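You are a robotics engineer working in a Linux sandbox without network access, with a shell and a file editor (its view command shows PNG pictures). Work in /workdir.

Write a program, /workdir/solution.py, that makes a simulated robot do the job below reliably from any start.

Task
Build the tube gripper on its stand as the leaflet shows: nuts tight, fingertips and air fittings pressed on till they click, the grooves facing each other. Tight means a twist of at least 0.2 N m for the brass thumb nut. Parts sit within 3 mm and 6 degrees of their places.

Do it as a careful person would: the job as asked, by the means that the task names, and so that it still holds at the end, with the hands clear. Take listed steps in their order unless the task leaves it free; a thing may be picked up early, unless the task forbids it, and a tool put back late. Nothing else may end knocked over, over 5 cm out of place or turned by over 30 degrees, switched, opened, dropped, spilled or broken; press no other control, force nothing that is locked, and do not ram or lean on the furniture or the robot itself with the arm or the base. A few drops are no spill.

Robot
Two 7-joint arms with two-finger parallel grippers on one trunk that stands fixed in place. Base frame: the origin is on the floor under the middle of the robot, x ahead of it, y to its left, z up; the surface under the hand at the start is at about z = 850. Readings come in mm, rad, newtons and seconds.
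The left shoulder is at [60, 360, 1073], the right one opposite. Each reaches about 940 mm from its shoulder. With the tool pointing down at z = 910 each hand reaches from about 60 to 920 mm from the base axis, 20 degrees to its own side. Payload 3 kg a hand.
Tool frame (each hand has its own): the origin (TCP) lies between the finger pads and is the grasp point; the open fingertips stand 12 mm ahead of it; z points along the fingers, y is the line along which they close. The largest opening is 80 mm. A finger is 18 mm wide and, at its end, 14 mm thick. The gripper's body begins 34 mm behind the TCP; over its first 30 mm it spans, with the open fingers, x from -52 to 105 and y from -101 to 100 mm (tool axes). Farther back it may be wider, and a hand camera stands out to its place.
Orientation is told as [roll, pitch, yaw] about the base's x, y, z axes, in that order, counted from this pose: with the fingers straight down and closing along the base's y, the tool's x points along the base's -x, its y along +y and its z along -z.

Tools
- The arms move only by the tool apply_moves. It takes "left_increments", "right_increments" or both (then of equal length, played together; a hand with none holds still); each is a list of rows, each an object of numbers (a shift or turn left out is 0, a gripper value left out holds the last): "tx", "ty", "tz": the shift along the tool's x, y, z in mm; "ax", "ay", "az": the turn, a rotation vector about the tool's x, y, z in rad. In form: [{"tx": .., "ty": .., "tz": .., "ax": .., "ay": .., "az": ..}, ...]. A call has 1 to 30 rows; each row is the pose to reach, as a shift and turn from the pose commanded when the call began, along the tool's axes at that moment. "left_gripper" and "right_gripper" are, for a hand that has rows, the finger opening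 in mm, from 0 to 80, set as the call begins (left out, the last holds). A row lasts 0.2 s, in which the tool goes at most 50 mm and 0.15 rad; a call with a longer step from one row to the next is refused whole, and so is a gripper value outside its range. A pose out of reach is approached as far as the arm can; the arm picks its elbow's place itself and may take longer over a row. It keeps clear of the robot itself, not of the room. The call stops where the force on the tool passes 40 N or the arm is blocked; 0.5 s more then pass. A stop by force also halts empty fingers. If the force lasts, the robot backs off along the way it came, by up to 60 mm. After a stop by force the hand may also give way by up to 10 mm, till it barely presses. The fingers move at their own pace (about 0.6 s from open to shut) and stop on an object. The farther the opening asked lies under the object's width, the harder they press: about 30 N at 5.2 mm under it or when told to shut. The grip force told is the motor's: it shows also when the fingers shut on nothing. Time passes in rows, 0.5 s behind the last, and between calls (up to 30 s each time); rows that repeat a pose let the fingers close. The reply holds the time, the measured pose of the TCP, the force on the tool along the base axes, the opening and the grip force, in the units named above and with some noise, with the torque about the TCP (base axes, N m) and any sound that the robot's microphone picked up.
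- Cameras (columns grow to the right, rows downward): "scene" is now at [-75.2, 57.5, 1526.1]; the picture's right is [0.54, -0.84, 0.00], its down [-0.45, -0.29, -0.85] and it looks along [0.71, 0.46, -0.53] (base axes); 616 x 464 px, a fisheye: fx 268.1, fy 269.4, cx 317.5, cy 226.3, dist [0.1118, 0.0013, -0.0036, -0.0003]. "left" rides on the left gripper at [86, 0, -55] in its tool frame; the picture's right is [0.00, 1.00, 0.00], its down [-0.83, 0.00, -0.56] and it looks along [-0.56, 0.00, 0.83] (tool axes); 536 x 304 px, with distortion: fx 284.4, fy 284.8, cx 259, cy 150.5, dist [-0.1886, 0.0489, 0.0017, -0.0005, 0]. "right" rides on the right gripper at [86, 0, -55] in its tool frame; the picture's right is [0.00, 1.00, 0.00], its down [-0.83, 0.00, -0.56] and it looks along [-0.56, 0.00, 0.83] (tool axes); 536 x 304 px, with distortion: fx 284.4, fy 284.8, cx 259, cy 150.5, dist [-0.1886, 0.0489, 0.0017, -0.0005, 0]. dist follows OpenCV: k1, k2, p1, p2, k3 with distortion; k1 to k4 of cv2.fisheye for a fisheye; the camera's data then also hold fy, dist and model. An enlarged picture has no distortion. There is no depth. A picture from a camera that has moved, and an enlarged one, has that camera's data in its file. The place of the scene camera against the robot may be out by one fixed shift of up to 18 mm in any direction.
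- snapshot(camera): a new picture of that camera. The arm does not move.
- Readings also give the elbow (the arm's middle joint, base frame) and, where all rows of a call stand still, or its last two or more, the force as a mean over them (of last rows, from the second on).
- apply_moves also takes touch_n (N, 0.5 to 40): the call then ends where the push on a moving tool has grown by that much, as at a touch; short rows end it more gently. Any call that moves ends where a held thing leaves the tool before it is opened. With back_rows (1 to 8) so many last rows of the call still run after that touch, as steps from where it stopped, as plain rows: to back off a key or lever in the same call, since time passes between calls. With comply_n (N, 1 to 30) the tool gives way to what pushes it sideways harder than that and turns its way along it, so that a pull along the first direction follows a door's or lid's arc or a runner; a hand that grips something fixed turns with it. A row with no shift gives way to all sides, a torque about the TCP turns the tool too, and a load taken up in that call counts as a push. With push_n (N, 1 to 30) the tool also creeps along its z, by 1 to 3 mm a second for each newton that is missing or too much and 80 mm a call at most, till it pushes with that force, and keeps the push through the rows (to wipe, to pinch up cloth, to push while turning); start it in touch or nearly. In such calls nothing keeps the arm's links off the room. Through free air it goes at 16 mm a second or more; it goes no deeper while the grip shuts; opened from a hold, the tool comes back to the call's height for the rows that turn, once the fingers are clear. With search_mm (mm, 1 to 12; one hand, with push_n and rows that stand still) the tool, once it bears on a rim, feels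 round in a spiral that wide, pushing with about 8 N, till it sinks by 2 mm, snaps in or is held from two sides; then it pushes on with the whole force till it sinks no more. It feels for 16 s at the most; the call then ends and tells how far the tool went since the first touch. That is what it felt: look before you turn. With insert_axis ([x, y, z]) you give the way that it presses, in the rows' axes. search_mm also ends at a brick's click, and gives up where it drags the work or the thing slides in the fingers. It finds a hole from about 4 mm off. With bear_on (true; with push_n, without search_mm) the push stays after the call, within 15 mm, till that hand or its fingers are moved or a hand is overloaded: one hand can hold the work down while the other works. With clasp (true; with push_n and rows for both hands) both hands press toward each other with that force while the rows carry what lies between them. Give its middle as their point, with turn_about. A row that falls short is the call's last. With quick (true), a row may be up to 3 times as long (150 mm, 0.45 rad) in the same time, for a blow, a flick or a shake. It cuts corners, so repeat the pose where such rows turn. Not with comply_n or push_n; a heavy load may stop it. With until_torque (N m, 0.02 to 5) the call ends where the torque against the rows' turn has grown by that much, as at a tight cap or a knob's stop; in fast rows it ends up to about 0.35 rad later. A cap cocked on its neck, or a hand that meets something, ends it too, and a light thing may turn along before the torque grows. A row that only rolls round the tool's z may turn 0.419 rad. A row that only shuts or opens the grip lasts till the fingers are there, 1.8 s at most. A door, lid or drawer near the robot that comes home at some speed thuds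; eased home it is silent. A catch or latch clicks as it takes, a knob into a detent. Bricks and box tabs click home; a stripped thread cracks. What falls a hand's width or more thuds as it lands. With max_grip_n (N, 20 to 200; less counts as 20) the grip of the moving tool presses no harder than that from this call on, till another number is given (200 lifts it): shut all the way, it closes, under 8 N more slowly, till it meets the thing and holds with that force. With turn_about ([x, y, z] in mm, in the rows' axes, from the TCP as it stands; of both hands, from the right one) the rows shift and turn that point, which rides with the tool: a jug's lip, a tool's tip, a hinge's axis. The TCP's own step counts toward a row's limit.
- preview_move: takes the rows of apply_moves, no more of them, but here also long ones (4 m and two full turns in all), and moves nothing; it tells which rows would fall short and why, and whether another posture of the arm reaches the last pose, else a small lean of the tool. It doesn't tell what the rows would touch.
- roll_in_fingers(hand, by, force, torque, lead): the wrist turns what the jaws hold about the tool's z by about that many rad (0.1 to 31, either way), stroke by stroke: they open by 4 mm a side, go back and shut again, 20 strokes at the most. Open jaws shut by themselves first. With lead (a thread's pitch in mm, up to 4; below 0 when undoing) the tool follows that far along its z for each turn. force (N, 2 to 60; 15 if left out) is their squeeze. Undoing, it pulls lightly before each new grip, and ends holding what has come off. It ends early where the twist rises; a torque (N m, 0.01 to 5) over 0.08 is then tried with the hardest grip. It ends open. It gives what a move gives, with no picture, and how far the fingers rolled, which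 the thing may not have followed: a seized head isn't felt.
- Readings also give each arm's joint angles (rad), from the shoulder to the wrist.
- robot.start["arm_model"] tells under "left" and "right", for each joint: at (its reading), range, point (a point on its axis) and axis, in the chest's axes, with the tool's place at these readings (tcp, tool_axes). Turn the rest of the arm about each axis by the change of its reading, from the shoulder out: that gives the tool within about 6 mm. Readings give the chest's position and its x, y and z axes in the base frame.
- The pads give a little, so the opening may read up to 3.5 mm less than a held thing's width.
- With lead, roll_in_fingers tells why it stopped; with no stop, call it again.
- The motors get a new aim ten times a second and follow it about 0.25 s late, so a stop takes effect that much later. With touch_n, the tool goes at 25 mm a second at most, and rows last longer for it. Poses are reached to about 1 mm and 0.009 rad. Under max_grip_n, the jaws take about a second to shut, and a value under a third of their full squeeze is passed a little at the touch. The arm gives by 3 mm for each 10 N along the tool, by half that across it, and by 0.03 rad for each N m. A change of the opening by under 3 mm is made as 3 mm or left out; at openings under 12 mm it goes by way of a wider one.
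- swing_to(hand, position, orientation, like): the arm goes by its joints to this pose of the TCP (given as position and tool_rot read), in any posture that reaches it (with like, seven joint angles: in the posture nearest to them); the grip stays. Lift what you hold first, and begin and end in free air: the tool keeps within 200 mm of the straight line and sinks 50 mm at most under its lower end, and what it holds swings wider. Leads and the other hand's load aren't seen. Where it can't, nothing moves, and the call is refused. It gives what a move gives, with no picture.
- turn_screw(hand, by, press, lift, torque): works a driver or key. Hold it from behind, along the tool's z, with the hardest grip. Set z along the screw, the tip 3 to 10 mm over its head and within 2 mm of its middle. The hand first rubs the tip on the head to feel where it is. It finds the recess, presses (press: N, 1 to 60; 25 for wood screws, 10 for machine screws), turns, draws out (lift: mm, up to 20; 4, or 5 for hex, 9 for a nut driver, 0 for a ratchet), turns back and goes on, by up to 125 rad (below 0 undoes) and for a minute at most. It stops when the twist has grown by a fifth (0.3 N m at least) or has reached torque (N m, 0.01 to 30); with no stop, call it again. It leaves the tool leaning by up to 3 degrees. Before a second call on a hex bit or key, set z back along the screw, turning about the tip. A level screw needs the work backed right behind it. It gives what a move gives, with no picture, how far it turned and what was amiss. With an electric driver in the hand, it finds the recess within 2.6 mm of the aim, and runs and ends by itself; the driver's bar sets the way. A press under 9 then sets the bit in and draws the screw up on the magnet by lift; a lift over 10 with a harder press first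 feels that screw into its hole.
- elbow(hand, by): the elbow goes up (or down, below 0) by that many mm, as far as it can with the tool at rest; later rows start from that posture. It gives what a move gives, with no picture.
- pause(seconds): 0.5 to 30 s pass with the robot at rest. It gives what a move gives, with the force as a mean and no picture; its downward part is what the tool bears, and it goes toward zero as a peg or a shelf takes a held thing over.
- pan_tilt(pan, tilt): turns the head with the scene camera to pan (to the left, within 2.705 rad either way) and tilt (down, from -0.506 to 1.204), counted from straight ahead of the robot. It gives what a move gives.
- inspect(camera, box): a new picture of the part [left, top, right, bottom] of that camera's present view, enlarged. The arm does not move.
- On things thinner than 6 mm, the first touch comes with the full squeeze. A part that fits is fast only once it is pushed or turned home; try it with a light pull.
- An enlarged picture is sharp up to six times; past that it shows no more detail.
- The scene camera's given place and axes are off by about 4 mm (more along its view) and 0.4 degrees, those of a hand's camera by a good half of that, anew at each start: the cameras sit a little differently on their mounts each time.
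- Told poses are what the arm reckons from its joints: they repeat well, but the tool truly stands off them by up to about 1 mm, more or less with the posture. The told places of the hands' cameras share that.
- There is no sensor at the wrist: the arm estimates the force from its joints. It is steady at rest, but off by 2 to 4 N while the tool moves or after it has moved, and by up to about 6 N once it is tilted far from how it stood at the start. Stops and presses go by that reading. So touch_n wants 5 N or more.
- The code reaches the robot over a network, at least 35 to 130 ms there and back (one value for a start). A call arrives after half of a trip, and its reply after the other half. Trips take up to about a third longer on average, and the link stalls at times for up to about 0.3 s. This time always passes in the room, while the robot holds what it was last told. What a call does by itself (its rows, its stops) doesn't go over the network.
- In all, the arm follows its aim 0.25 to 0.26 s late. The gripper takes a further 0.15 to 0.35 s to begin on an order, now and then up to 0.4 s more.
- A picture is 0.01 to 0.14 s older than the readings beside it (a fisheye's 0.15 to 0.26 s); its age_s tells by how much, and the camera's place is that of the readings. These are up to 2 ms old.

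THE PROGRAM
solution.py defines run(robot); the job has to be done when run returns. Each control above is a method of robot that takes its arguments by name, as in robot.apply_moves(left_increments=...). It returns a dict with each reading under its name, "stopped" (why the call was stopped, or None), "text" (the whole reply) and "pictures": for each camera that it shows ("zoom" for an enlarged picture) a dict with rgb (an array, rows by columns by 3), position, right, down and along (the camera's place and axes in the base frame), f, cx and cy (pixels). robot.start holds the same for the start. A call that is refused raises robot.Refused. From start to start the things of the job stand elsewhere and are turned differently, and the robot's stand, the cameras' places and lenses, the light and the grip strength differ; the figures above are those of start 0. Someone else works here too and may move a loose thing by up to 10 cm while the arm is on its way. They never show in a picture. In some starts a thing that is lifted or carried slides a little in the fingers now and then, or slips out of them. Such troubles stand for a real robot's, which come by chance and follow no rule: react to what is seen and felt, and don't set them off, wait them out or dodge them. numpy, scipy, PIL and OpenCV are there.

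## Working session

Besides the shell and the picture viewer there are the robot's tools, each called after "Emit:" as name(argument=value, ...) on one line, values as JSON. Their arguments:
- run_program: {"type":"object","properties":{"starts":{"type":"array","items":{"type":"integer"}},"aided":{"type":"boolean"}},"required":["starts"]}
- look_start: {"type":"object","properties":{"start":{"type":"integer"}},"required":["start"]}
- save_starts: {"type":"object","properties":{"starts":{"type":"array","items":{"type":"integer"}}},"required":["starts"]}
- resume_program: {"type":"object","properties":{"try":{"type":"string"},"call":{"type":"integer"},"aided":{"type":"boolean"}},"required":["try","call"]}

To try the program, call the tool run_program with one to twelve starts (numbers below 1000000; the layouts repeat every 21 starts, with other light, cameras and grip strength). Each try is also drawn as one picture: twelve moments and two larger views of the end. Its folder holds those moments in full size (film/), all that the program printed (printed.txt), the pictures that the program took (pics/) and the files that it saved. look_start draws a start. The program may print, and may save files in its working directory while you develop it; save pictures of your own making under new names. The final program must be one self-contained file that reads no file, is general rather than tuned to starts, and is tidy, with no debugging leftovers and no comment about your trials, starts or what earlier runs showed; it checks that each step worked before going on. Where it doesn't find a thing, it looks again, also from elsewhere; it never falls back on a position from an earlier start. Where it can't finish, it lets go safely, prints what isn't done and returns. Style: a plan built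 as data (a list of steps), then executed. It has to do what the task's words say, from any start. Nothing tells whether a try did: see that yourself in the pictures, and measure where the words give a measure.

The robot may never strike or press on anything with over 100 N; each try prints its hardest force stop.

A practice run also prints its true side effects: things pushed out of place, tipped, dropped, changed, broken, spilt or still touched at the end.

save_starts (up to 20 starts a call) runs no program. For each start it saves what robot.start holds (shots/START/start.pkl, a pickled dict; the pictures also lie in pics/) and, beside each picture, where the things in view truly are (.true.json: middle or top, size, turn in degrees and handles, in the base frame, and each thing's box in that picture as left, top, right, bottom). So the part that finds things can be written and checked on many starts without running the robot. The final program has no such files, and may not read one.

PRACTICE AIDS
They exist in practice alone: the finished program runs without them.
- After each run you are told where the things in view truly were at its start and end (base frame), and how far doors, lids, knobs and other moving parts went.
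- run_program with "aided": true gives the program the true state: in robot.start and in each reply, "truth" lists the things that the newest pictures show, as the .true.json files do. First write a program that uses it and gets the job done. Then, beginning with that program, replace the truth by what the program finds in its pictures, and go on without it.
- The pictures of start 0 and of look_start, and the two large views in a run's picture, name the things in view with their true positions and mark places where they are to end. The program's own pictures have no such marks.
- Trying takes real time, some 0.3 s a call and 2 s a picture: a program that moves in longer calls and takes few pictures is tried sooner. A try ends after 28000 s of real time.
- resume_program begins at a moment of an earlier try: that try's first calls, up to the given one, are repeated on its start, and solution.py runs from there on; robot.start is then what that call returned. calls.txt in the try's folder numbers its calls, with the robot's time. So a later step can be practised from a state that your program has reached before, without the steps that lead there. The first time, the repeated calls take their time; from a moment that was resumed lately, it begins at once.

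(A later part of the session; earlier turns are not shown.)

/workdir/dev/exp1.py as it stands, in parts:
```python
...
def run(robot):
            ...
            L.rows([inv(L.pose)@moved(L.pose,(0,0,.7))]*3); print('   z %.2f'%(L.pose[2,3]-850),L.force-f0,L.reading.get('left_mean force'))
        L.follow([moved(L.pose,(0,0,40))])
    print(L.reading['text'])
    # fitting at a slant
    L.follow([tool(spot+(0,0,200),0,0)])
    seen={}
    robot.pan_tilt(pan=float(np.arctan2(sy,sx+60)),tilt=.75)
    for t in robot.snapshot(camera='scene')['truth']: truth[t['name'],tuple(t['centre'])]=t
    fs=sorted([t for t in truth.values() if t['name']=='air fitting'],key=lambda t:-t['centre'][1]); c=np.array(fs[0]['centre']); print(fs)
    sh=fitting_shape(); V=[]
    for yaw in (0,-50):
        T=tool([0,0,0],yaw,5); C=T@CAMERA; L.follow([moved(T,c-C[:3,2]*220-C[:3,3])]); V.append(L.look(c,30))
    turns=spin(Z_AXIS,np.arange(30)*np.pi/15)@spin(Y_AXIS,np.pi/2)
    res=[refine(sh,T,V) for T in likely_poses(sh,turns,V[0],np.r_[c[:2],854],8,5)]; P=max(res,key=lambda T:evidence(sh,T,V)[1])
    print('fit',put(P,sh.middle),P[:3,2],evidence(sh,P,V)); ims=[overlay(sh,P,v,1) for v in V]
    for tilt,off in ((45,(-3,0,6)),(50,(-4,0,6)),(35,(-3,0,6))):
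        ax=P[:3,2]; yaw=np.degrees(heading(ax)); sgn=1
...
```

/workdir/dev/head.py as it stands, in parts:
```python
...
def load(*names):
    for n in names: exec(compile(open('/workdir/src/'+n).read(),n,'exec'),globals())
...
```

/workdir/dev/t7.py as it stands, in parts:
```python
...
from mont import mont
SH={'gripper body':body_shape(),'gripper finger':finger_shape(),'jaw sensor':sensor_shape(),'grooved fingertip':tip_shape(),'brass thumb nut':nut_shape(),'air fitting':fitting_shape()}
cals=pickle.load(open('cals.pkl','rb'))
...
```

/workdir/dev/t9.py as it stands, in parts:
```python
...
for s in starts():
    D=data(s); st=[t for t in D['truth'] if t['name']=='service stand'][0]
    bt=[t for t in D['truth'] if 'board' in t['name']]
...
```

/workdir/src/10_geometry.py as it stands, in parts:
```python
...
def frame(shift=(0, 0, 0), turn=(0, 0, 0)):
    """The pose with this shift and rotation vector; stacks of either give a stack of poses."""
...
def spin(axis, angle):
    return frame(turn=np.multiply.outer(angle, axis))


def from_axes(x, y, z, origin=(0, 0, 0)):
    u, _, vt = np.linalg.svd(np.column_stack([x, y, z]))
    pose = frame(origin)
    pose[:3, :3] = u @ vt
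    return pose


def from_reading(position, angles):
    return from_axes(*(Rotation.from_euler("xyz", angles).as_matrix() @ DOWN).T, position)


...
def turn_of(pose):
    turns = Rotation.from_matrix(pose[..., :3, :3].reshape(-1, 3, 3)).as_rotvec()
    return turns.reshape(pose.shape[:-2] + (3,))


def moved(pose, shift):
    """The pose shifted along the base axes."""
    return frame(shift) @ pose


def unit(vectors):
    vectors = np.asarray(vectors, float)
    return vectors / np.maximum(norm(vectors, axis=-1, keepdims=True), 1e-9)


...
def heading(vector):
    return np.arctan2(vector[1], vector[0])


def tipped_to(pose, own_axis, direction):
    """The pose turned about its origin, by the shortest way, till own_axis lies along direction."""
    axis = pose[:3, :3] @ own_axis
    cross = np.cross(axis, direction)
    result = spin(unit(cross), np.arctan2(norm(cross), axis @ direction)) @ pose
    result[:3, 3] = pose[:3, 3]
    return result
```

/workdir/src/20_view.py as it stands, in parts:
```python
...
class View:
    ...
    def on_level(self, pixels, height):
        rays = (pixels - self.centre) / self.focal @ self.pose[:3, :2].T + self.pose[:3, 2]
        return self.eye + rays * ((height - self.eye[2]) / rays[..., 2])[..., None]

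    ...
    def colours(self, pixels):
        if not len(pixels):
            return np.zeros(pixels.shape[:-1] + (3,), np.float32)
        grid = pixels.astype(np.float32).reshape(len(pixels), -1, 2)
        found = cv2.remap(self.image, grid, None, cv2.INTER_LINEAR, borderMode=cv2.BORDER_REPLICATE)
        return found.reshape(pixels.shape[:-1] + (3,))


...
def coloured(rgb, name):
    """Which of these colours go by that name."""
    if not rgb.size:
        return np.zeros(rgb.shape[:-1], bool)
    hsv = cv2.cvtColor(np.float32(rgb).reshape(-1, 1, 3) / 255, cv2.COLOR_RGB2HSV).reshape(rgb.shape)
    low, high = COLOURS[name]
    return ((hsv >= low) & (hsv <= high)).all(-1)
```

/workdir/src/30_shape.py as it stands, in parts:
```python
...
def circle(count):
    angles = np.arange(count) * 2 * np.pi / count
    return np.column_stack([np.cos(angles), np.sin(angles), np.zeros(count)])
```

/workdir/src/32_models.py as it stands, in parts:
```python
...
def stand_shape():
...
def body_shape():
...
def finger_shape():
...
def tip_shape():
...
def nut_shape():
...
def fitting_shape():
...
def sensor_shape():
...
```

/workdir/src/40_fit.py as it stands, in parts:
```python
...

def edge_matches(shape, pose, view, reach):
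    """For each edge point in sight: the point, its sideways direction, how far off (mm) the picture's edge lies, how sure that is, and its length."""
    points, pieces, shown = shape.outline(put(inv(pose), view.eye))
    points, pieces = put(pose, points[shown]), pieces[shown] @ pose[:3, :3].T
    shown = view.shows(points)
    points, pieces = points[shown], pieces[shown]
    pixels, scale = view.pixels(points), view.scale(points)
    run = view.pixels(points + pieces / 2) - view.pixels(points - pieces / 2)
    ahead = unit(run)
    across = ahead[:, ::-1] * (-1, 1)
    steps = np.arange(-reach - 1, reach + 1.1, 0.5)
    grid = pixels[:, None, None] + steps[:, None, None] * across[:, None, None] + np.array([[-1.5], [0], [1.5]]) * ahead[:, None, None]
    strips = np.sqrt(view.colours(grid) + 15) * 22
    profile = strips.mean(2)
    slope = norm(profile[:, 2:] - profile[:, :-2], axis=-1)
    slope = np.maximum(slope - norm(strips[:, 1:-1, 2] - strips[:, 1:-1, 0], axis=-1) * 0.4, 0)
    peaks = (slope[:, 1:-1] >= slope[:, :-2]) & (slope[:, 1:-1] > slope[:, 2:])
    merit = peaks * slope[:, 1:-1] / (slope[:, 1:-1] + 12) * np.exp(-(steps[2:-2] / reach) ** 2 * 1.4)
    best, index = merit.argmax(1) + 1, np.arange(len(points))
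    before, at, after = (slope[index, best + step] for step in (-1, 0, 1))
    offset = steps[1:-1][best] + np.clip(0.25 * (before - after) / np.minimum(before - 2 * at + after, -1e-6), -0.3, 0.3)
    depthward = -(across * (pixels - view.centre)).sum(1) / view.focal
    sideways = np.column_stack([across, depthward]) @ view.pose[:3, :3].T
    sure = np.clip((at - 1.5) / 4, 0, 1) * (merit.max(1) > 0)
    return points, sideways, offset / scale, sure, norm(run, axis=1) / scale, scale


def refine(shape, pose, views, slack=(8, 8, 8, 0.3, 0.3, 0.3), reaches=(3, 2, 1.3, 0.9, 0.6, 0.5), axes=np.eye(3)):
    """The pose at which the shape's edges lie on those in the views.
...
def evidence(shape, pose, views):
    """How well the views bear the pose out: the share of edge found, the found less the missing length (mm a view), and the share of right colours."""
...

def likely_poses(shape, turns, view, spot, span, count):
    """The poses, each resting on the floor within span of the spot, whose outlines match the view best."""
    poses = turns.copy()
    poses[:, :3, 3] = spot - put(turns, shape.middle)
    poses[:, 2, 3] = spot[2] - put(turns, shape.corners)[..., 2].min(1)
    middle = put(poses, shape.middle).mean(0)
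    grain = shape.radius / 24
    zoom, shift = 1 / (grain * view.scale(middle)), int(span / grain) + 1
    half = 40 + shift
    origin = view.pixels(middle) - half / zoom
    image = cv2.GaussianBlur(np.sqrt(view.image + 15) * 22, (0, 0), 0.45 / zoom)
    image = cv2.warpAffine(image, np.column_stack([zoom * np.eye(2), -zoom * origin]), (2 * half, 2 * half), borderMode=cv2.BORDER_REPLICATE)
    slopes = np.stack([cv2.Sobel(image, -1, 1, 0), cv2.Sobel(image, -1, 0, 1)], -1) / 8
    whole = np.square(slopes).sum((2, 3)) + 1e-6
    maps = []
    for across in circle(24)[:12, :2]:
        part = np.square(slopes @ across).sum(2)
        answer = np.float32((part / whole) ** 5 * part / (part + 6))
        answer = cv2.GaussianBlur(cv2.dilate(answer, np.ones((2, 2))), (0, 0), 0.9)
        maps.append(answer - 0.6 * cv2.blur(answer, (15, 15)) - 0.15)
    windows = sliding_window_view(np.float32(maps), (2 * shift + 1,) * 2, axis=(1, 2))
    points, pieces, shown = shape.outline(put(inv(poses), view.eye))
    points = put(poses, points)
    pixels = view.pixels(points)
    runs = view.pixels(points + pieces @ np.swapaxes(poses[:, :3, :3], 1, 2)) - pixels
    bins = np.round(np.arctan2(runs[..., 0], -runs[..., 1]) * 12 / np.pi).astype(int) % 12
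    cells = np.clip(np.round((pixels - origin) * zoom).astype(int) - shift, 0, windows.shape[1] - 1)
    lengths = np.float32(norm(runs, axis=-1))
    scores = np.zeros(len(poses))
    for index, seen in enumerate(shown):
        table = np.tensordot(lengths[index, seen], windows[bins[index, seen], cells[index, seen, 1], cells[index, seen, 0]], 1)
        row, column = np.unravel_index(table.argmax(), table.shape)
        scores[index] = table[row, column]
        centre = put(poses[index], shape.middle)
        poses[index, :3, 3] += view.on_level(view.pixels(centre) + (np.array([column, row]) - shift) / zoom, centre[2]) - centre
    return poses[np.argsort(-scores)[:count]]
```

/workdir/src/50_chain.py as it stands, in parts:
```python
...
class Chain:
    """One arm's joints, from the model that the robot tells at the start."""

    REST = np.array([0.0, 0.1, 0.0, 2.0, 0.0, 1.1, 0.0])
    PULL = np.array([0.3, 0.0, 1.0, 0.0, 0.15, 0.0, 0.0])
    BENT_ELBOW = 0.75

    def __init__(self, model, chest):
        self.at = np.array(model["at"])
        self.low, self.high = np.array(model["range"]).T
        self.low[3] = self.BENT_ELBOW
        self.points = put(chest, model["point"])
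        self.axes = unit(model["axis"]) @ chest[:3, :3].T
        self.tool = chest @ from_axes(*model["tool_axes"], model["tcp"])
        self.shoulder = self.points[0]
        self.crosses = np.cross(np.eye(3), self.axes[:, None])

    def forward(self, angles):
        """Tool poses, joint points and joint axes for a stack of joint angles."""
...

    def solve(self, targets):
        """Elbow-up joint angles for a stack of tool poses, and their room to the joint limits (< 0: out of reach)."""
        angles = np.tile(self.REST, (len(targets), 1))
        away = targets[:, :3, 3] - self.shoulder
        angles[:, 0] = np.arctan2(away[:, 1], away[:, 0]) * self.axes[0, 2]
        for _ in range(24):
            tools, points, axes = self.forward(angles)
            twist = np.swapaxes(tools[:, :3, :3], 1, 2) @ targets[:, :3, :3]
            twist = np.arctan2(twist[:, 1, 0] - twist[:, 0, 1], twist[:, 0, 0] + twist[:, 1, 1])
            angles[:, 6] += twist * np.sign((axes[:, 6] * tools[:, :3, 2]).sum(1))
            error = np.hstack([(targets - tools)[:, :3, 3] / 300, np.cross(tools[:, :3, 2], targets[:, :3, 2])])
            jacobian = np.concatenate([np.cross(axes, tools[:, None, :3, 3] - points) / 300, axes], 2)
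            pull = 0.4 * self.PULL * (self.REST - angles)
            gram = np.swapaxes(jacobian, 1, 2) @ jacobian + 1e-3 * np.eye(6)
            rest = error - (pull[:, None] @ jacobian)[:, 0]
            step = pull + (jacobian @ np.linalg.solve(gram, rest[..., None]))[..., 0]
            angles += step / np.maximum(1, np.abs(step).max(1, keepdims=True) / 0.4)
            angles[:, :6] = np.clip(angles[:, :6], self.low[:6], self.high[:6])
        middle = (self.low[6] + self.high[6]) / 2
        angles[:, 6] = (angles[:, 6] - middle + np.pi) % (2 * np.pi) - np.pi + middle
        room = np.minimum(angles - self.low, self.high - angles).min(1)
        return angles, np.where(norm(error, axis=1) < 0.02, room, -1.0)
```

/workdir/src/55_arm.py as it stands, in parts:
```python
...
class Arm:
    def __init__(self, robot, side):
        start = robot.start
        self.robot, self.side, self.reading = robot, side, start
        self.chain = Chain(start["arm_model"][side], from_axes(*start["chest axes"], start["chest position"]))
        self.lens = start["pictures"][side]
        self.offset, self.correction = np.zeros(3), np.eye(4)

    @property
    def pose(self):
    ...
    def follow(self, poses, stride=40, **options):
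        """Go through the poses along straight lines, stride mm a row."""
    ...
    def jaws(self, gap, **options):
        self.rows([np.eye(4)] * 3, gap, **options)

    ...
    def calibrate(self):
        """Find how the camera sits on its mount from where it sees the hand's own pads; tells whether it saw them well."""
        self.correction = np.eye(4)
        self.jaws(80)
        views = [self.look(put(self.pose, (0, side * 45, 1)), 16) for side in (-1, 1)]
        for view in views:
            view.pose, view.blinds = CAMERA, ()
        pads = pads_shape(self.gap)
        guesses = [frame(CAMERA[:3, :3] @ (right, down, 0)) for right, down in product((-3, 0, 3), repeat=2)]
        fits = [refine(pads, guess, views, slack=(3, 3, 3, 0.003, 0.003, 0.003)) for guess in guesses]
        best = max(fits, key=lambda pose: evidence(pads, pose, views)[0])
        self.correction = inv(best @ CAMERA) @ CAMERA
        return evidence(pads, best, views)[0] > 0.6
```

View /tmp/a.png

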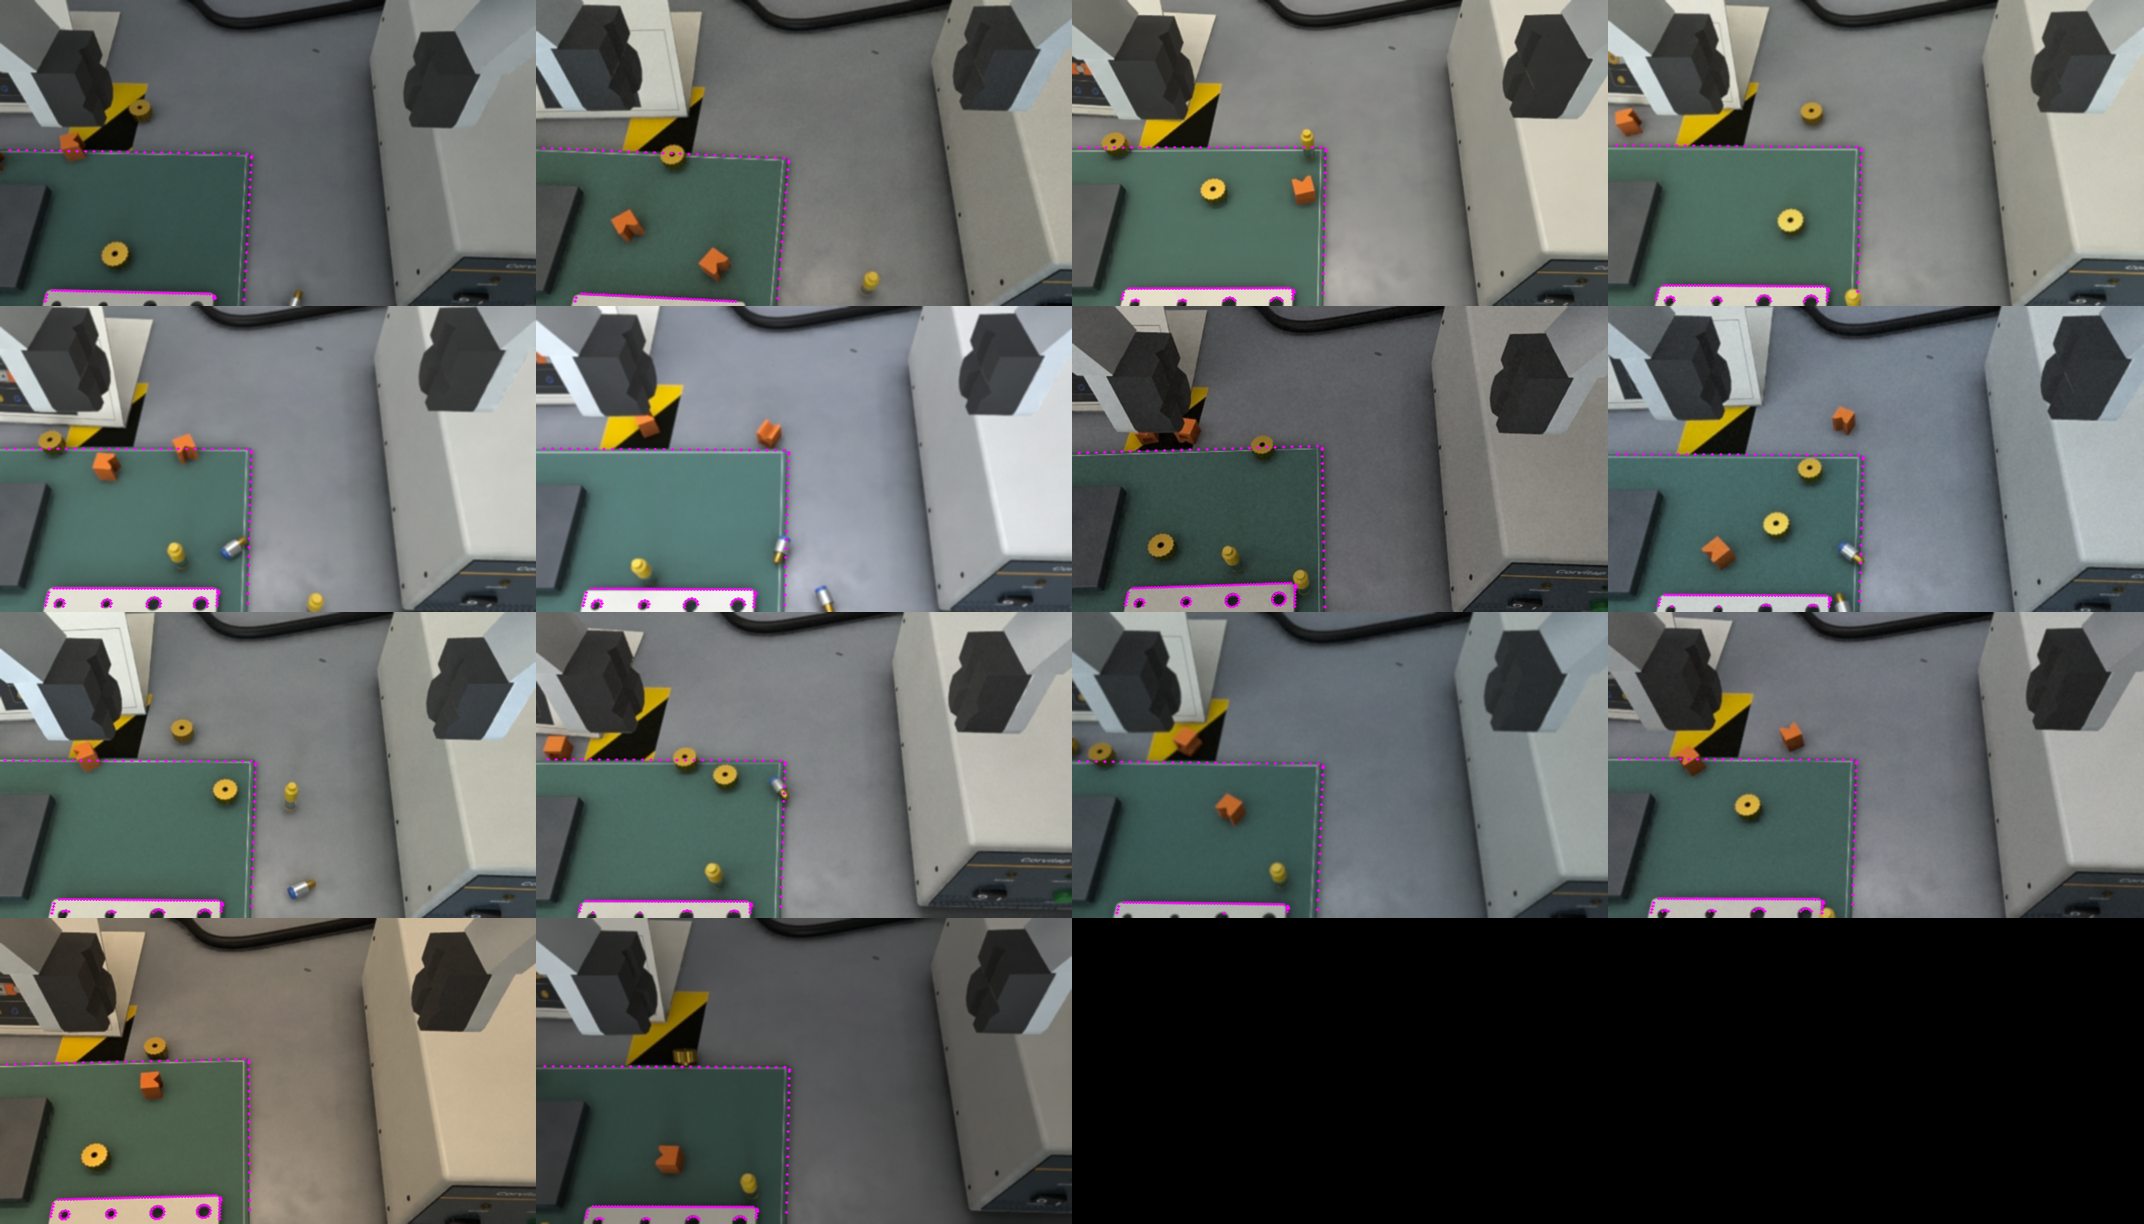

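```bash
cd /workdir; cat > src/60_terrain.py <<'E'
# ---------------------------------------------------------------- what is in the hand's way

def skin(boxes, spacing):
    """Points all over the faces of these boxes."""
    points = []
    for box in np.array(boxes, float):
        grid = np.array(list(product(*(np.linspace(low, high, int((high - low) / spacing) + 2) for low, high in box))))
        points.append(grid[(np.isclose(grid, box[:, 0]) | np.isclose(grid, box[:, 1])).any(1)])
    return np.vstack(points)


SPARE = 10.0  # by how much the jaws open wider than the part
FINGER = skin([((-9, 9), (0, 14 + SPARE / 2), (-6, 12)), ((-10.5, 10.5), (0, 25 + SPARE / 2), (-34, -15))], 6.5)
FINGERS = np.vstack([FINGER, FINGER * (1, -1, 1)])
SPREAD = np.repeat([Y_AXIS, -Y_AXIS], len(FINGER), 0) / 2
HAND = skin([((-19, 19), (-101, 101), (-60, -34)), ((-25, 25), (-101, 101), (-105, -62)), ((-52, -28), (-15, 15), (-83, -47)),
             ((76, 96), (-15, 15), (-84, -51)), ((96, 110), (-15, 15), (-84, -66)), ((30, 76), (-15, 15), (-100, -73)),
             ((-44, 44), (-44, 44), (-190, -110))], 19)
NOTHING = np.zeros((0, 3))
TIGHT, ROOMY, WIDE = 1.5, 5.0, 20.0  # clearances in mm


class Terrain:
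    """Heights over the bench: the known shapes are the ground, and seen points stand for everything else."""

    CELL, CORNER, SIZE = 1.5, np.array([200, -800]), np.array([600, 1200])

    def __init__(self):
        self.points, self.colours = NOTHING, NOTHING
        self.build([])

    def cells(self, points):
        cells = np.clip((points[..., :2] - self.CORNER) / self.CELL + 0.5, 0, self.SIZE - 1).astype(int)
        return cells[..., 0], cells[..., 1]

    def spread(self, heights, margin):
        size = 2 * round(margin / self.CELL) + 1
        return cv2.dilate(heights, cv2.getStructuringElement(cv2.MORPH_ELLIPSE if 3 < size < 20 else cv2.MORPH_RECT, (size, size)))

    def build(self, things):
        """Make the ground from pairs of shape and pose."""
        self.ground, self.maps = np.full(self.SIZE, TABLE, np.float32), {}
        pieces = [put(pose, piece) for shape, pose in things for piece in shape.pieces]
        for corners in sorted(pieces, key=lambda corners: corners[:, 2].max()):
            outline = cv2.convexHull(np.int32((corners[:, 1::-1] - self.CORNER[::-1]) / self.CELL * 16))
            cv2.fillConvexPoly(self.ground, outline, float(corners[:, 2].max()), shift=4)

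    def forget(self, which):
        self.points, self.colours, self.maps = self.points[~which], self.colours[~which], {}

    def add(self, points, colours):
        self.points, self.colours, self.maps = np.vstack([self.points, points]), np.vstack([self.colours, colours]), {}

    def loose(self):
        """Which of the points are not on the ground."""
        return self.points[:, 2] > self.spread(self.ground, 4.5)[self.cells(self.points)] + 5

    def heights(self, margin=0):
        """The highest thing within the margin of each cell; gaps between seen edges count as filled."""
        if not self.maps:
            points = self.points[self.loose()]
            seen = np.full(self.SIZE, TABLE, np.float32)
            np.maximum.at(seen, self.cells(points), points[:, 2])
            tall = np.where(seen > TABLE + 40, seen, np.float32(TABLE))
            filled = [-self.spread(-self.spread(layer, gap), gap) for layer, gap in ((seen, 7), (tall, 30))]
            self.maps[0] = np.maximum(self.ground, self.spread(np.maximum(*filled), 1.5))
        if margin not in self.maps:
            self.maps[margin] = self.spread(self.maps[0], margin)
        return self.maps[margin]

    def above(self, points, margin):
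        """How far the lowest of each set of points is above all that lies within the margin."""
        return (points[..., 2] - self.heights(margin)[self.cells(points)]).min(-1, initial=np.inf)

    def headroom(self, tools, widths, margin, load=NOTHING):
        """How far the hand, open for parts of these widths, could sink from each pose and still keep the margin."""
        result = np.zeros(len(tools))
        for first in range(0, len(tools), 200):
            some = slice(first, first + 200)
            poses, fingers = tools[some], FINGERS + np.broadcast_to(widths, len(tools))[some, None, None] * SPREAD
            groups = (fingers, margin), (load, margin), (HAND, margin + 7)
            result[some] = np.min([self.above(put(poses, points), room) - room / 2 for points, room in groups], 0)
        return result

    def levels(self, spot, radius):
        """The heights of the ground about the spot, the widest first."""
        heights, counts = np.unique(self.ground[self.cells(spot + np.vstack([circle(8) * radius, circle(8) * radius / 3]))], return_counts=True)
        return heights[np.argsort(-counts)[:3]]

    def candidates(self, kind):
        """Spots where seen points have the colour and the height of that kind of part, the likeliest first."""
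        rise = self.points[:, 2] - self.ground[self.cells(self.points)]
        fitting = self.loose() & coloured(self.colours, kind.colour) & (rise < kind.heights[1] + 10)
        fitting &= self.heights(6)[self.cells(self.points)] < self.points[:, 2] + kind.heights[1] + 10
        points, rise = self.points[fitting], rise[fitting]
        _, distinct = np.unique(np.round(points / 2), axis=0, return_index=True)
        points, weights = points[distinct], np.where((rise > kind.heights[0]) & (rise < kind.heights[1]), 1, 0.3)[distinct]
        spots = []
        while len(points) and len(spots) < 12:
            groups = cKDTree(points[:, :2]).query_ball_point(points[:, :2], kind.shape.radius)
            group = max(groups, key=lambda members: weights[members].sum())
            if weights[group].sum() < 0.25 * kind.shape.radius:
                break
            spots.append(np.percentile(points[group], (5, 95), axis=0).mean(0))
            rest = norm(points[:, :2] - spots[-1][:2], axis=1) > 1.3 * kind.shape.radius
            points, weights = points[rest], weights[rest]
        return spots

    def free_spots(self, near, radius):
        """Level places with room round them, the best first."""
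        heights = self.heights()
        level = self.spread(heights, 1.5) + self.spread(-heights, 1.5) < 1
        room = cv2.distanceTransform(np.uint8(level & (heights < BOARD + 1)), cv2.DIST_L2, 5) * self.CELL
        spots = near + np.array(list(product(range(-30, 300, 10), range(-300, 301, 10), [0])))
        spots[:, 2], room = heights[self.cells(spots)], room[self.cells(spots)]
        cost = norm(spots[:, :2] - near[:2], axis=1) / 100 + np.maximum(radius + 50 - room, 0) / 8 + np.where(room > radius + 10, 0, np.inf)
        while np.isfinite(cost.min()):
            spot = spots[cost.argmin()]
            yield spot
            cost[norm(spots - spot, axis=1) < 110] = np.inf
E
cat > src/62_kinds.py <<'E'
# ---------------------------------------------------------------- the kinds of part

def round_the_clock(count):
    return spin(Z_AXIS, np.arange(count) * 2 * np.pi / count)


def with_up(direction):
    """A turn that makes this direction of a part point up."""
    return tipped_to(np.eye(4), unit(direction), Z_AXIS) if unit(direction)[2] > -0.999 else spin(Y_AXIS, np.pi)


def depth_in(points, solids):
    """How deep each point lies in the solids; below 0 outside."""
    return np.max([-(points @ planes[:, :3].T + planes[:, 3]).max(-1) for planes in solids], 0)


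@dataclass
class Kind:
    name: str
    shape: Shape
    colour: str  # of its most telling edges
    heights: tuple  # between which most of those stand above the ground
    pinches: tuple = ()  # point, closing direction, width and drawback of each way to hold it
    rests: tuple = (Z_AXIS,)  # its directions that may point up when it is put down
    tilt: float = 0  # let go at this tilt, it still settles on such a rest
    lean: float = 0.02  # the most that the hand may lean when it sets the part in its place
    entry: float = 0  # how far it goes onto or into its place
    round: bool = False

    PAD_SPOTS = (0, 2), (0, 6), (0, 9), (-4, 5), (4, 5), (-4, 9), (4, 9)

    @cached_property
    def turns(self):
        """The ways in which it may be found lying."""
        if len(self.rests) == 1 and not self.round:
            return round_the_clock(72)
        if self.round:
            ups = [(np.sin(angle), 0, np.cos(angle)) for angle in np.radians(np.arange(0, 181, 15))]
        else:
            ups = [up for up in product((-1, -0.41, 0, 0.41, 1), repeat=3) if np.abs(up).max() == 1 and (0 in up or np.abs(up).min() == 1)]
        return np.concatenate([round_the_clock(36) @ with_up(up) for up in ups])

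    @cached_property
    def grasps(self):
        """The hand's poses on the part, the widths there, and their drawbacks."""
        grasps = []
        for (point, closing, width, drawback), (x, z) in product(self.pinches, self.PAD_SPOTS):
            for y in [closing] if self.round else [closing, -closing]:
                across = np.roll(y, 1)
                turns = from_axes(across, y, np.cross(across, y), point) @ spin(Y_AXIS, np.radians(np.arange(0, 360, 5)))
                tools = turns @ frame((-x, 0, -z))
                hand = np.vstack([FINGERS + (width + 4) * SPREAD, HAND[norm(HAND, axis=1) < 2 * self.shape.radius + 15]])
                free = depth_in(put(tools, hand), self.shape.solids).max(1) < -1.2
                grasps += [(tool, width, drawback + (x / 8) ** 2 + ((z - 2) / 10) ** 2) for tool in tools[free]]
        return tuple(map(np.array, zip(*grasps)))

    def alike(self, pose):
        """The poses that look the same as this one."""
        if not self.round:
            return pose[None]
        return pose @ spin(Z_AXIS, heading(pose[2, :2]) if abs(pose[2, 2]) < 0.995 else 0) @ round_the_clock(24)

    def resting(self, turns, spot):
        """The part in these turns, with its middle over the spot and its lowest corner on it."""
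        poses = turns.copy()
        poses[..., :3, 3] += spot - put(turns, self.shape.middle)
        poses[..., 2, 3] += spot[2] - put(poses, self.shape.corners)[..., 2].min(-1)
        return poses


STAND = Kind("service stand", stand_shape(), "dark", (10, 32))
BODY = Kind("gripper body", body_shape(), "metal", (30, 70), [((0, 16, 32), Y_AXIS, 42.5, 0)], entry=13.5)
FINGER_KIND = Kind("finger", finger_shape(), "metal", (7, 58), [((5, 0, 30), Y_AXIS, 18, 0), ((5, 0, 33), X_AXIS, 10, 0.5)],
                   (Z_AXIS, Y_AXIS, -Y_AXIS), tilt=0.18, entry=20.2)
NUT = Kind("thumb nut", nut_shape(), "yellow", (8, 19), [((0, 0, 12), Y_AXIS, 25.2, 0)], (Z_AXIS, X_AXIS), tilt=0.35, entry=11.2, round=True)
TIP = Kind("fingertip", tip_shape(), "orange", (8, 26), [((0, 0, 13), Y_AXIS, 20, 0), ((0, 0, 12), X_AXIS, 19.2, 0.8), ((2, 0, 11), Z_AXIS, 22, 0.5)],
           (*np.eye(3), -X_AXIS, -Y_AXIS), tilt=0.35, entry=12)
FITTING = Kind("air fitting", fitting_shape(), "blue", (3, 18), [((0, 0, 18), Y_AXIS, 14, 0)], (X_AXIS,), lean=1.0, entry=10, round=True)
SENSOR = Kind("jaw sensor", sensor_shape(), "yellow", (22, 47), [((0, 0, 32), Y_AXIS, 13.7, 0)], (Z_AXIS, X_AXIS), lean=0.9, entry=16, round=True)
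E
cat > src/64_planner.py <<'E'
# ---------------------------------------------------------------- choosing hands, grasps and ways

STEEPEST = 1.0  # the most that a hand ever leans, rad
REGRASP = 4.0  # the drawback of putting a part down on the way


@dataclass
class Move:
    """An arm takes the part at source with that grasp and width, and brings it to target: its place if final, else a rest."""
    arm: Arm
    source: np.ndarray
    grasp: np.ndarray
    width: float
    target: np.ndarray
    final: bool


def strain(arm, tools, terrain):
    """How awkward each of these poses is for the arm: infinite if it is out of reach or the wrist has no room."""
    keys = np.round(np.hstack([tools[:, :3, 3] / 12, tools[:, :3, 1:3].reshape(-1, 6) * 14]))
    _, distinct, same = np.unique(keys, axis=0, return_index=True, return_inverse=True)
    angles, room = arm.chain.solve(tools[distinct])
    possible = (room > 0.05) & (terrain.above(arm.chain.wrist(angles), 45) > 62)
    return np.where(possible, 5 * np.maximum(0.35 - room, 0) + 0.1 * np.abs(angles[:, 6]), np.inf)[same]


def hand_costs(arms, terrain, kind, poses, lean, skew):
    """The drawback of each arm holding the part at each pose with each grasp; lean and skew limit the slope of the hand and its jaws."""
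    grasps, widths, _ = kind.grasps
    slant = np.arccos(np.clip(-poses[:, 2, :3] @ grasps[:, :3, 2].T, -1, 1))
    slope = np.abs(poses[:, 2, :3] @ grasps[:, :3, 1].T)
    pose, grasp = np.nonzero((slant < lean) & (slope < skew))
    free = terrain.headroom(poses[pose] @ grasps[grasp], widths[grasp], TIGHT) > 0
    pose, grasp = pose[free], grasp[free]
    tools = poses[pose] @ grasps[grasp]
    cramped = np.clip(-terrain.headroom(tools, widths[grasp], ROOMY) / 4, 0, 1.5)
    costs = np.full((len(arms),) + slant.shape, np.inf, np.float32)
    for cost, arm in zip(costs, arms):
        if len(tools):
            cost[pose, grasp] = strain(arm, tools, terrain) + cramped + slant[pose, grasp] ** 2 + 3 * slope[pose, grasp]
    return costs


def rests_at(kind, spot):
    """The part's ways to rest on the spot: for each, the poses that look like it and the poses from which it settles into it."""
    for up in kind.rests:
        upright = kind.round and abs(up[2]) > 0.5
        for turn in round_the_clock(1 if upright else 8) @ with_up(up):
            turns = kind.alike(turn)[::2 if upright else 12]
            tilts = [each @ spin(each[:3, :3].T @ turn_axis, kind.tilt) for each in turns for turn_axis in circle(4) @ spin(Z_AXIS, heading(each[:2, 1] + each[:2, 2] * 1e-3))[:3, :3].T]
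            yield kind.resting(turns, spot), kind.resting(np.array(tilts), spot)[:len(tilts) * (kind.tilt > 0)]


def choose_move(arms, terrain, kind, pose, place, spots):
    """The first move of the easiest way to bring the part to its place, by way of rests on one of the spots if need be."""
    sources, places = kind.alike(pose), kind.alike(place)
    takes = hand_costs(arms, terrain, kind, sources, STEEPEST, 0.5)
    seats = hand_costs(arms, terrain, kind, places, kind.lean, 0.05)
    own = kind.grasps[2]
    targets, onward = places, seats
    while (takes.min(1) + onward.min(1) + own).min() > (REGRASP + 2 if targets is places else 100):
        spot = next(spots, None)
        if spot is None:
            return None
        rests = list(rests_at(kind, spot))
        targets = np.concatenate([places] + [poses for rest in rests for poses in rest])
        state = np.concatenate([np.full(len(poses), index) for index, rest in enumerate(rests) for poses in rest])
        tilted = np.concatenate([np.full(len(poses), index == 1) for rest in rests for index, poses in enumerate(rest)])
        costs = hand_costs(arms, terrain, kind, targets[len(places):], STEEPEST, 0.05)
        onward = seats
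        for _ in range(4):
            value = np.full(len(rests), np.inf)
            np.minimum.at(value, state[~tilted], (costs[:, ~tilted] + (onward.min(1) + own)[:, None]).min((0, 2)))
            onward = np.concatenate([seats, costs + np.float32(value[state] + REGRASP + 0.3 * tilted)[:, None]], 1)
    total = takes.min(1) + onward.min(1) + own
    arm, grasp = np.unravel_index(total.argmin(), total.shape)
    target = onward[arm, :, grasp].argmin()
    return Move(arms[arm], sources[takes[arm, :, grasp].argmin()], kind.grasps[0][grasp], kind.grasps[1][grasp], targets[target], target < len(places))


def crossing(start, end, winding):
    """Poses from start to end, with the hand's lean and its turn about the vertical each changing evenly."""
    level = [tipped_to(pose, Z_AXIS, -Z_AXIS) for pose in (start, end)]
    leans = [turn_of(pose @ inv(flat)) for pose, flat in zip((start, end), level)]
    turn = turn_of(level[1] @ inv(level[0]))[2]
    turn -= winding * 2 * np.pi * np.sign(turn)
    count = int(max(norm(end[:3, 3] - start[:3, 3]) / 20, np.hypot(turn, norm(leans[1] - leans[0])) / 0.12)) + 2
    poses = frame(turn=np.linspace(*leans, count)) @ spin(Z_AXIS, np.linspace(0, turn, count)) @ level[0]
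    poses[:, :3, 3] = np.linspace(start[:3, 3], end[:3, 3], count)
    return poses


def find_route(arm, terrain, start, end, load):
    """The poses by which the hand gets from above start to above end, clear of all things; None if the arm cannot follow them."""
    for winding in (0, 1):
        poses = crossing(start, end, winding)
        lowest = put(poses, np.vstack([HAND, FINGERS, load]))[..., 2].min(1)
        room = np.minimum(terrain.headroom(poses, 80, WIDE, load), lowest - BOARD - 62)
        room = np.minimum(room, terrain.above(arm.chain.wrist(arm.chain.solve(poses)[0]), 45) - 70)
        poses[:, 2, 3] = np.linspace(*np.maximum(poses[[0, -1], 2, 3], (poses[:, 2, 3] - room).max()), len(poses))
        angles, room = arm.chain.solve(poses)
        if room.min() >= 0 and np.abs(np.diff(angles, axis=0)).max() < 0.6:
            return poses


def viewpoints(arm, terrain, spot, radius, distance):
    """Two poses from which the arm's camera sees the spot from well apart; None if it has no such poses."""
    pitches = np.repeat((0.3, 0.1, -0.1, -0.35), 24)
    tools = np.tile(round_the_clock(24), (4, 1, 1)) @ spin(Y_AXIS, pitches) @ from_reading((0, 0, 0), (0, 0, 0))
    along = (tools @ CAMERA)[:, :3, 2]
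    tools[:, :3, 3] = spot - distance * along - (tools @ CAMERA)[:, :3, 3]
    rays = spot - np.arange(1.2 * radius, distance, 4)[:, None] * along[:, None]
    cost = strain(arm, tools, terrain) + np.where(terrain.headroom(tools, 80, WIDE) > 0, 0, np.inf)
    cost += 3 * (terrain.above(rays, ROOMY) < 0) + np.abs(pitches - 0.1)
    pairs = cost + 1.5 * cost[:, None] + 6 * np.maximum(0.9 - np.arccos(np.clip(along @ along.T, -1, 1)), 0)
    if pairs.min() < 14:
        return tools[list(np.unravel_index(pairs.argmin(), pairs.shape))]
E
python - <<'E'
s=open('/workdir/src/50_chain.py').read()
s=s.replace("    BENT_ELBOW = 0.75\n","    BENT_ELBOW, BENT_WRIST = 0.75, 0.1\n")
s=s.replace("        self.low[3] = self.BENT_ELBOW\n","        self.low[[3, 5]] = self.BENT_ELBOW, self.BENT_WRIST\n")
s=s.replace('''    def solve(self''','''    def wrist(self, angles):
        """Points along the wrist and forearm for a stack of joint angles."""
        points = self.forward(angles)[1]
        return np.stack([points[:, 5], 0.7 * points[:, 5] + 0.3 * points[:, 3], 0.4 * points[:, 5] + 0.6 * points[:, 3]], 1)

    def solve(self''')
open('/workdir/src/50_chain.py','w').write(s)
import pickle,numpy as np
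S=pickle.load(open('/workdir/shots/0/start.pkl','rb'))
m=S['arm_model']['left']
for k in m: print(k,np.round(m[k],2).tolist())
print([k for k in S])
E
```

```text
at [0.11, -0.43, 0.13, 2.24, 0.06, 1.33, 0.22]
range [[-2.86, 2.86], [-1.73, 1.73], [-2.86, 2.86], [0.1, 3.04], [-2.86, 2.86], [-0.58, 3.12], [-3.65, 2.08]]
point [[60.0, 360.0, 0.0], [60.0, 360.0, 0.0], [-70.9, 374.1, 287.3], [1.9, 355.2, 321.3], [384.3, 266.7, 309.2], [384.3, 266.7, 309.2], [470.0, 247.8, 202.1]]
axis [[0.0, 0.0, -1.0], [0.11, 0.99, 0.0], [0.41, -0.04, -0.91], [0.23, 0.97, 0.06], [-0.95, 0.21, 0.24], [0.21, 0.98, -0.0], [0.0, 0.0, 1.0]]Traceback (most recent call last):
  File "<stdin>", line 14, in <module>
    return _wrapfunc(a, 'round', decimals=decimals, out=out)
    return _wrapit(obj, method, *args, **kwds)
    result = getattr(arr, method)(*args, **kwds)
numpy._core._exceptions._UFuncOutputCastingError: Cannot cast ufunc 'multiply' output from dtype('float64') to dtype('bool') with casting rule 'same_kind'
```

```bash
cd /workdir; python - <<'E'
s=open('/workdir/src/40_fit.py').read()
s=s.replace('''def likely_poses(shape, turns, view, spot, span, count):
    """The poses, each resting on the floor within span of the spot, whose outlines match the view best."""
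    poses = turns.copy()
    poses[:, :3, 3] = spot - put(turns, shape.middle)
    poses[:, 2, 3] = spot[2] - put(turns, shape.corners)[..., 2].min(1)
''','''def likely_poses(shape, poses, view, span, count):
    """Those of the poses whose outlines match the view best when each may slide by up to span on its level."""
    poses = poses.copy()
''')
s=s.replace('''    points, pieces, shown = shape.outline(put(inv(poses), view.eye))
    points = put(poses, points)
    pixels = view.pixels(points)
    runs = view.pixels(points + pieces @ np.swapaxes(poses[:, :3, :3], 1, 2)) - pixels
    bins = np.round(np.arctan2(runs[..., 0], -runs[..., 1]) * 12 / np.pi).astype(int) % 12
    cells = np.clip(np.round((pixels - origin) * zoom).astype(int) - shift, 0, windows.shape[1] - 1)
    lengths = np.float32(norm(runs, axis=-1))
    scores = np.zeros(len(poses))
    for index, seen in enumerate(shown):
        table = np.tensordot(lengths[index, seen], windows[bins[index, seen], cells[index, seen, 1], cells[index, seen, 0]], 1)
        row, column = np.unravel_index(table.argmax(), table.shape)
        scores[index] = table[row, column]
        centre = put(poses[index], shape.middle)
        poses[index, :3, 3] += view.on_level(view.pixels(centre) + (np.array([column, row]) - shift) / zoom, centre[2]) - centre
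    return poses[np.argsort(-scores)[:count]]
''','''    scores = []
    for some in np.array_split(poses, len(poses) // 100 + 1):
        points, pieces, shown = shape.outline(put(inv(some), view.eye))
        pixels = view.pixels(put(some, points))
        runs = view.pixels(put(some, points + pieces)) - pixels
        bins = np.round(np.arctan2(runs[..., 0], -runs[..., 1]) * 12 / np.pi).astype(int) % 12
        cells = np.clip(np.round((pixels - origin) * zoom).astype(int) - shift, 0, windows.shape[1] - 1)
        for pose, seen, length, way, cell in zip(some, shown, np.float32(norm(runs, axis=-1)), bins, cells):
            table = np.tensordot(length[seen], windows[way[seen], cell[seen, 1], cell[seen, 0]], 1)
            scores.append(table.max())
            slide = np.array(np.unravel_index(table.argmax(), table.shape))[::-1] - shift
            centre = put(pose, shape.middle)
            pose[:3, 3] += view.on_level(view.pixels(centre) + slide / zoom, centre[2]) - centre
    return poses[np.argsort(scores)[::-1][:count]]


def best_fit(shape, guesses, views, **options):
    """The best of the fits that start from these guesses."""
    poses = [refine(shape, guess, views, **options) for guess in guesses]
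    return max((Fit(pose, *evidence(shape, pose, views)) for pose in poses), key=lambda fit: fit.score * min(1, fit.colour / 0.5))


def nudged(shape, pose, shifts=(), turns=()):
    """The pose, and the poses got by each of these shifts and turns about the shape's middle, either way."""
    pivot = put(pose, shape.middle)
    steps = [frame(pivot + side * np.array(shift)) for shift in shifts for side in (-1, 1)]
    steps += [frame(pivot, side * np.array(turn)) for turn in turns for side in (-1, 1)]
    return [pose] + [step @ moved(pose, -pivot) for step in steps]
''')
s=s.replace('''def edge_matches(''','''@dataclass
class Fit:
    pose: np.ndarray
    share: float
    score: float
    colour: float

    @property
    def sure(self):
        return self.share > 0.52 and self.colour > 0.45


def edge_matches(''',1)
open('/workdir/src/40_fit.py','w').write(s)
s=open('/workdir/src/55_arm.py').read()
s=s.replace('''        fits = [refine(pads, guess, views, slack=(3, 3, 3, 0.003, 0.003, 0.003)) for guess in guesses]
        best = max(fits, key=lambda pose: evidence(pads, pose, views)[0])
        self.correction = inv(best @ CAMERA) @ CAMERA
        return evidence(pads, best, views)[0] > 0.6''','''        fit = best_fit(pads, guesses, views, slack=(3, 3, 3, 0.003, 0.003, 0.003))
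        self.correction = inv(fit.pose @ CAMERA) @ CAMERA
        return fit.sure''')
s=s.replace('''        self.offset, self.correction = np.zeros(3), np.eye(4)
''','''        self.offset, self.correction = np.zeros(3), np.eye(4)
        self.home = from_reading((420, np.sign(self.chain.shoulder[1]) * 470, 1200), (0, 0, 0))
''')
open('/workdir/src/55_arm.py','w').write(s)
E
cat > src/70_scout.py <<'E'
# ---------------------------------------------------------------- getting about and looking

class Stuck(Exception):
    """The job cannot go on."""


class Workplace:
    """The two arms, and what they know of the bench."""

    def __init__(self, robot):
        self.robot, self.terrain = robot, Terrain()
        self.arms = [Arm(robot, "left"), Arm(robot, "right")]
        self.board = self.stand = None
        self.work, self.built = None, STAND.shape
        self.surveys, self.hints = 0, []

    def nearest_arms(self, spot):
        return sorted(self.arms, key=lambda arm: norm(arm.chain.shoulder[:2] - spot[:2]))

    def park(self, arm):
        if norm(arm.pose[:3, 3] - arm.home[:3, 3]) > 30:
            self.cross(arm, arm.home, NOTHING, 80)

    def travel(self, arm, target, load=NOTHING, jaws=None):
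        """Bring the hand, and the load's points in it, to the target from above, with the other arm out of the way."""
        for other in self.arms:
            if other is not arm:
                self.park(other)
        self.cross(arm, target, load, jaws)

    def cross(self, arm, target, load, jaws):
        routes = [find_route(arm, self.terrain, arm.pose, target, load)]
        if routes[0] is None:
            routes = [find_route(arm, self.terrain, *ends, load) for ends in ((arm.pose, arm.home), (arm.home, target))]
        if any(route is None for route in routes):
            raise Stuck("found no clear way for the arm")
        if routes[0][0, 2, 3] > arm.pose[2, 3] + 5:
            arm.follow(routes[0][:1])
        for route in routes:
            stopped = arm.follow(route[1:], jaws=jaws)
            if stopped:
                say('cross stopped', stopped)  # dev
                return
            if np.abs(arm.joints - arm.chain.solve(route[-1:])[0][0]).max() > 1.0:
                say('wound', arm.joints, arm.chain.solve(route[-1:])[0][0])  # dev
        if norm(arm.pose[:3, 3] - target[:3, 3]) > 3:
            arm.follow([target], 25)

    def map_ground(self):
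        things = [(BOARD_SHAPE, self.board), (STAND.shape, self.stand), (self.built, self.work)]
        self.terrain.build([thing for thing in things if thing[1] is not None])

    def scan(self, arm, post, targets, base, refresh=True):
        """Map what is round each target (point, radius) from three poses by the post; gives the views from the post."""
        camera = post @ CAMERA
        level = unit(np.cross(camera[:3, 0], Z_AXIS))
        views = []
        for shift in (base * camera[:3, 0], base * (0.5 * Z_AXIS - 0.6 * level * np.sign(level @ camera[:3, 2])) * -1 * -1, np.zeros(3)):
            pass
        return views
E
echo
```

```text
(no output)
```

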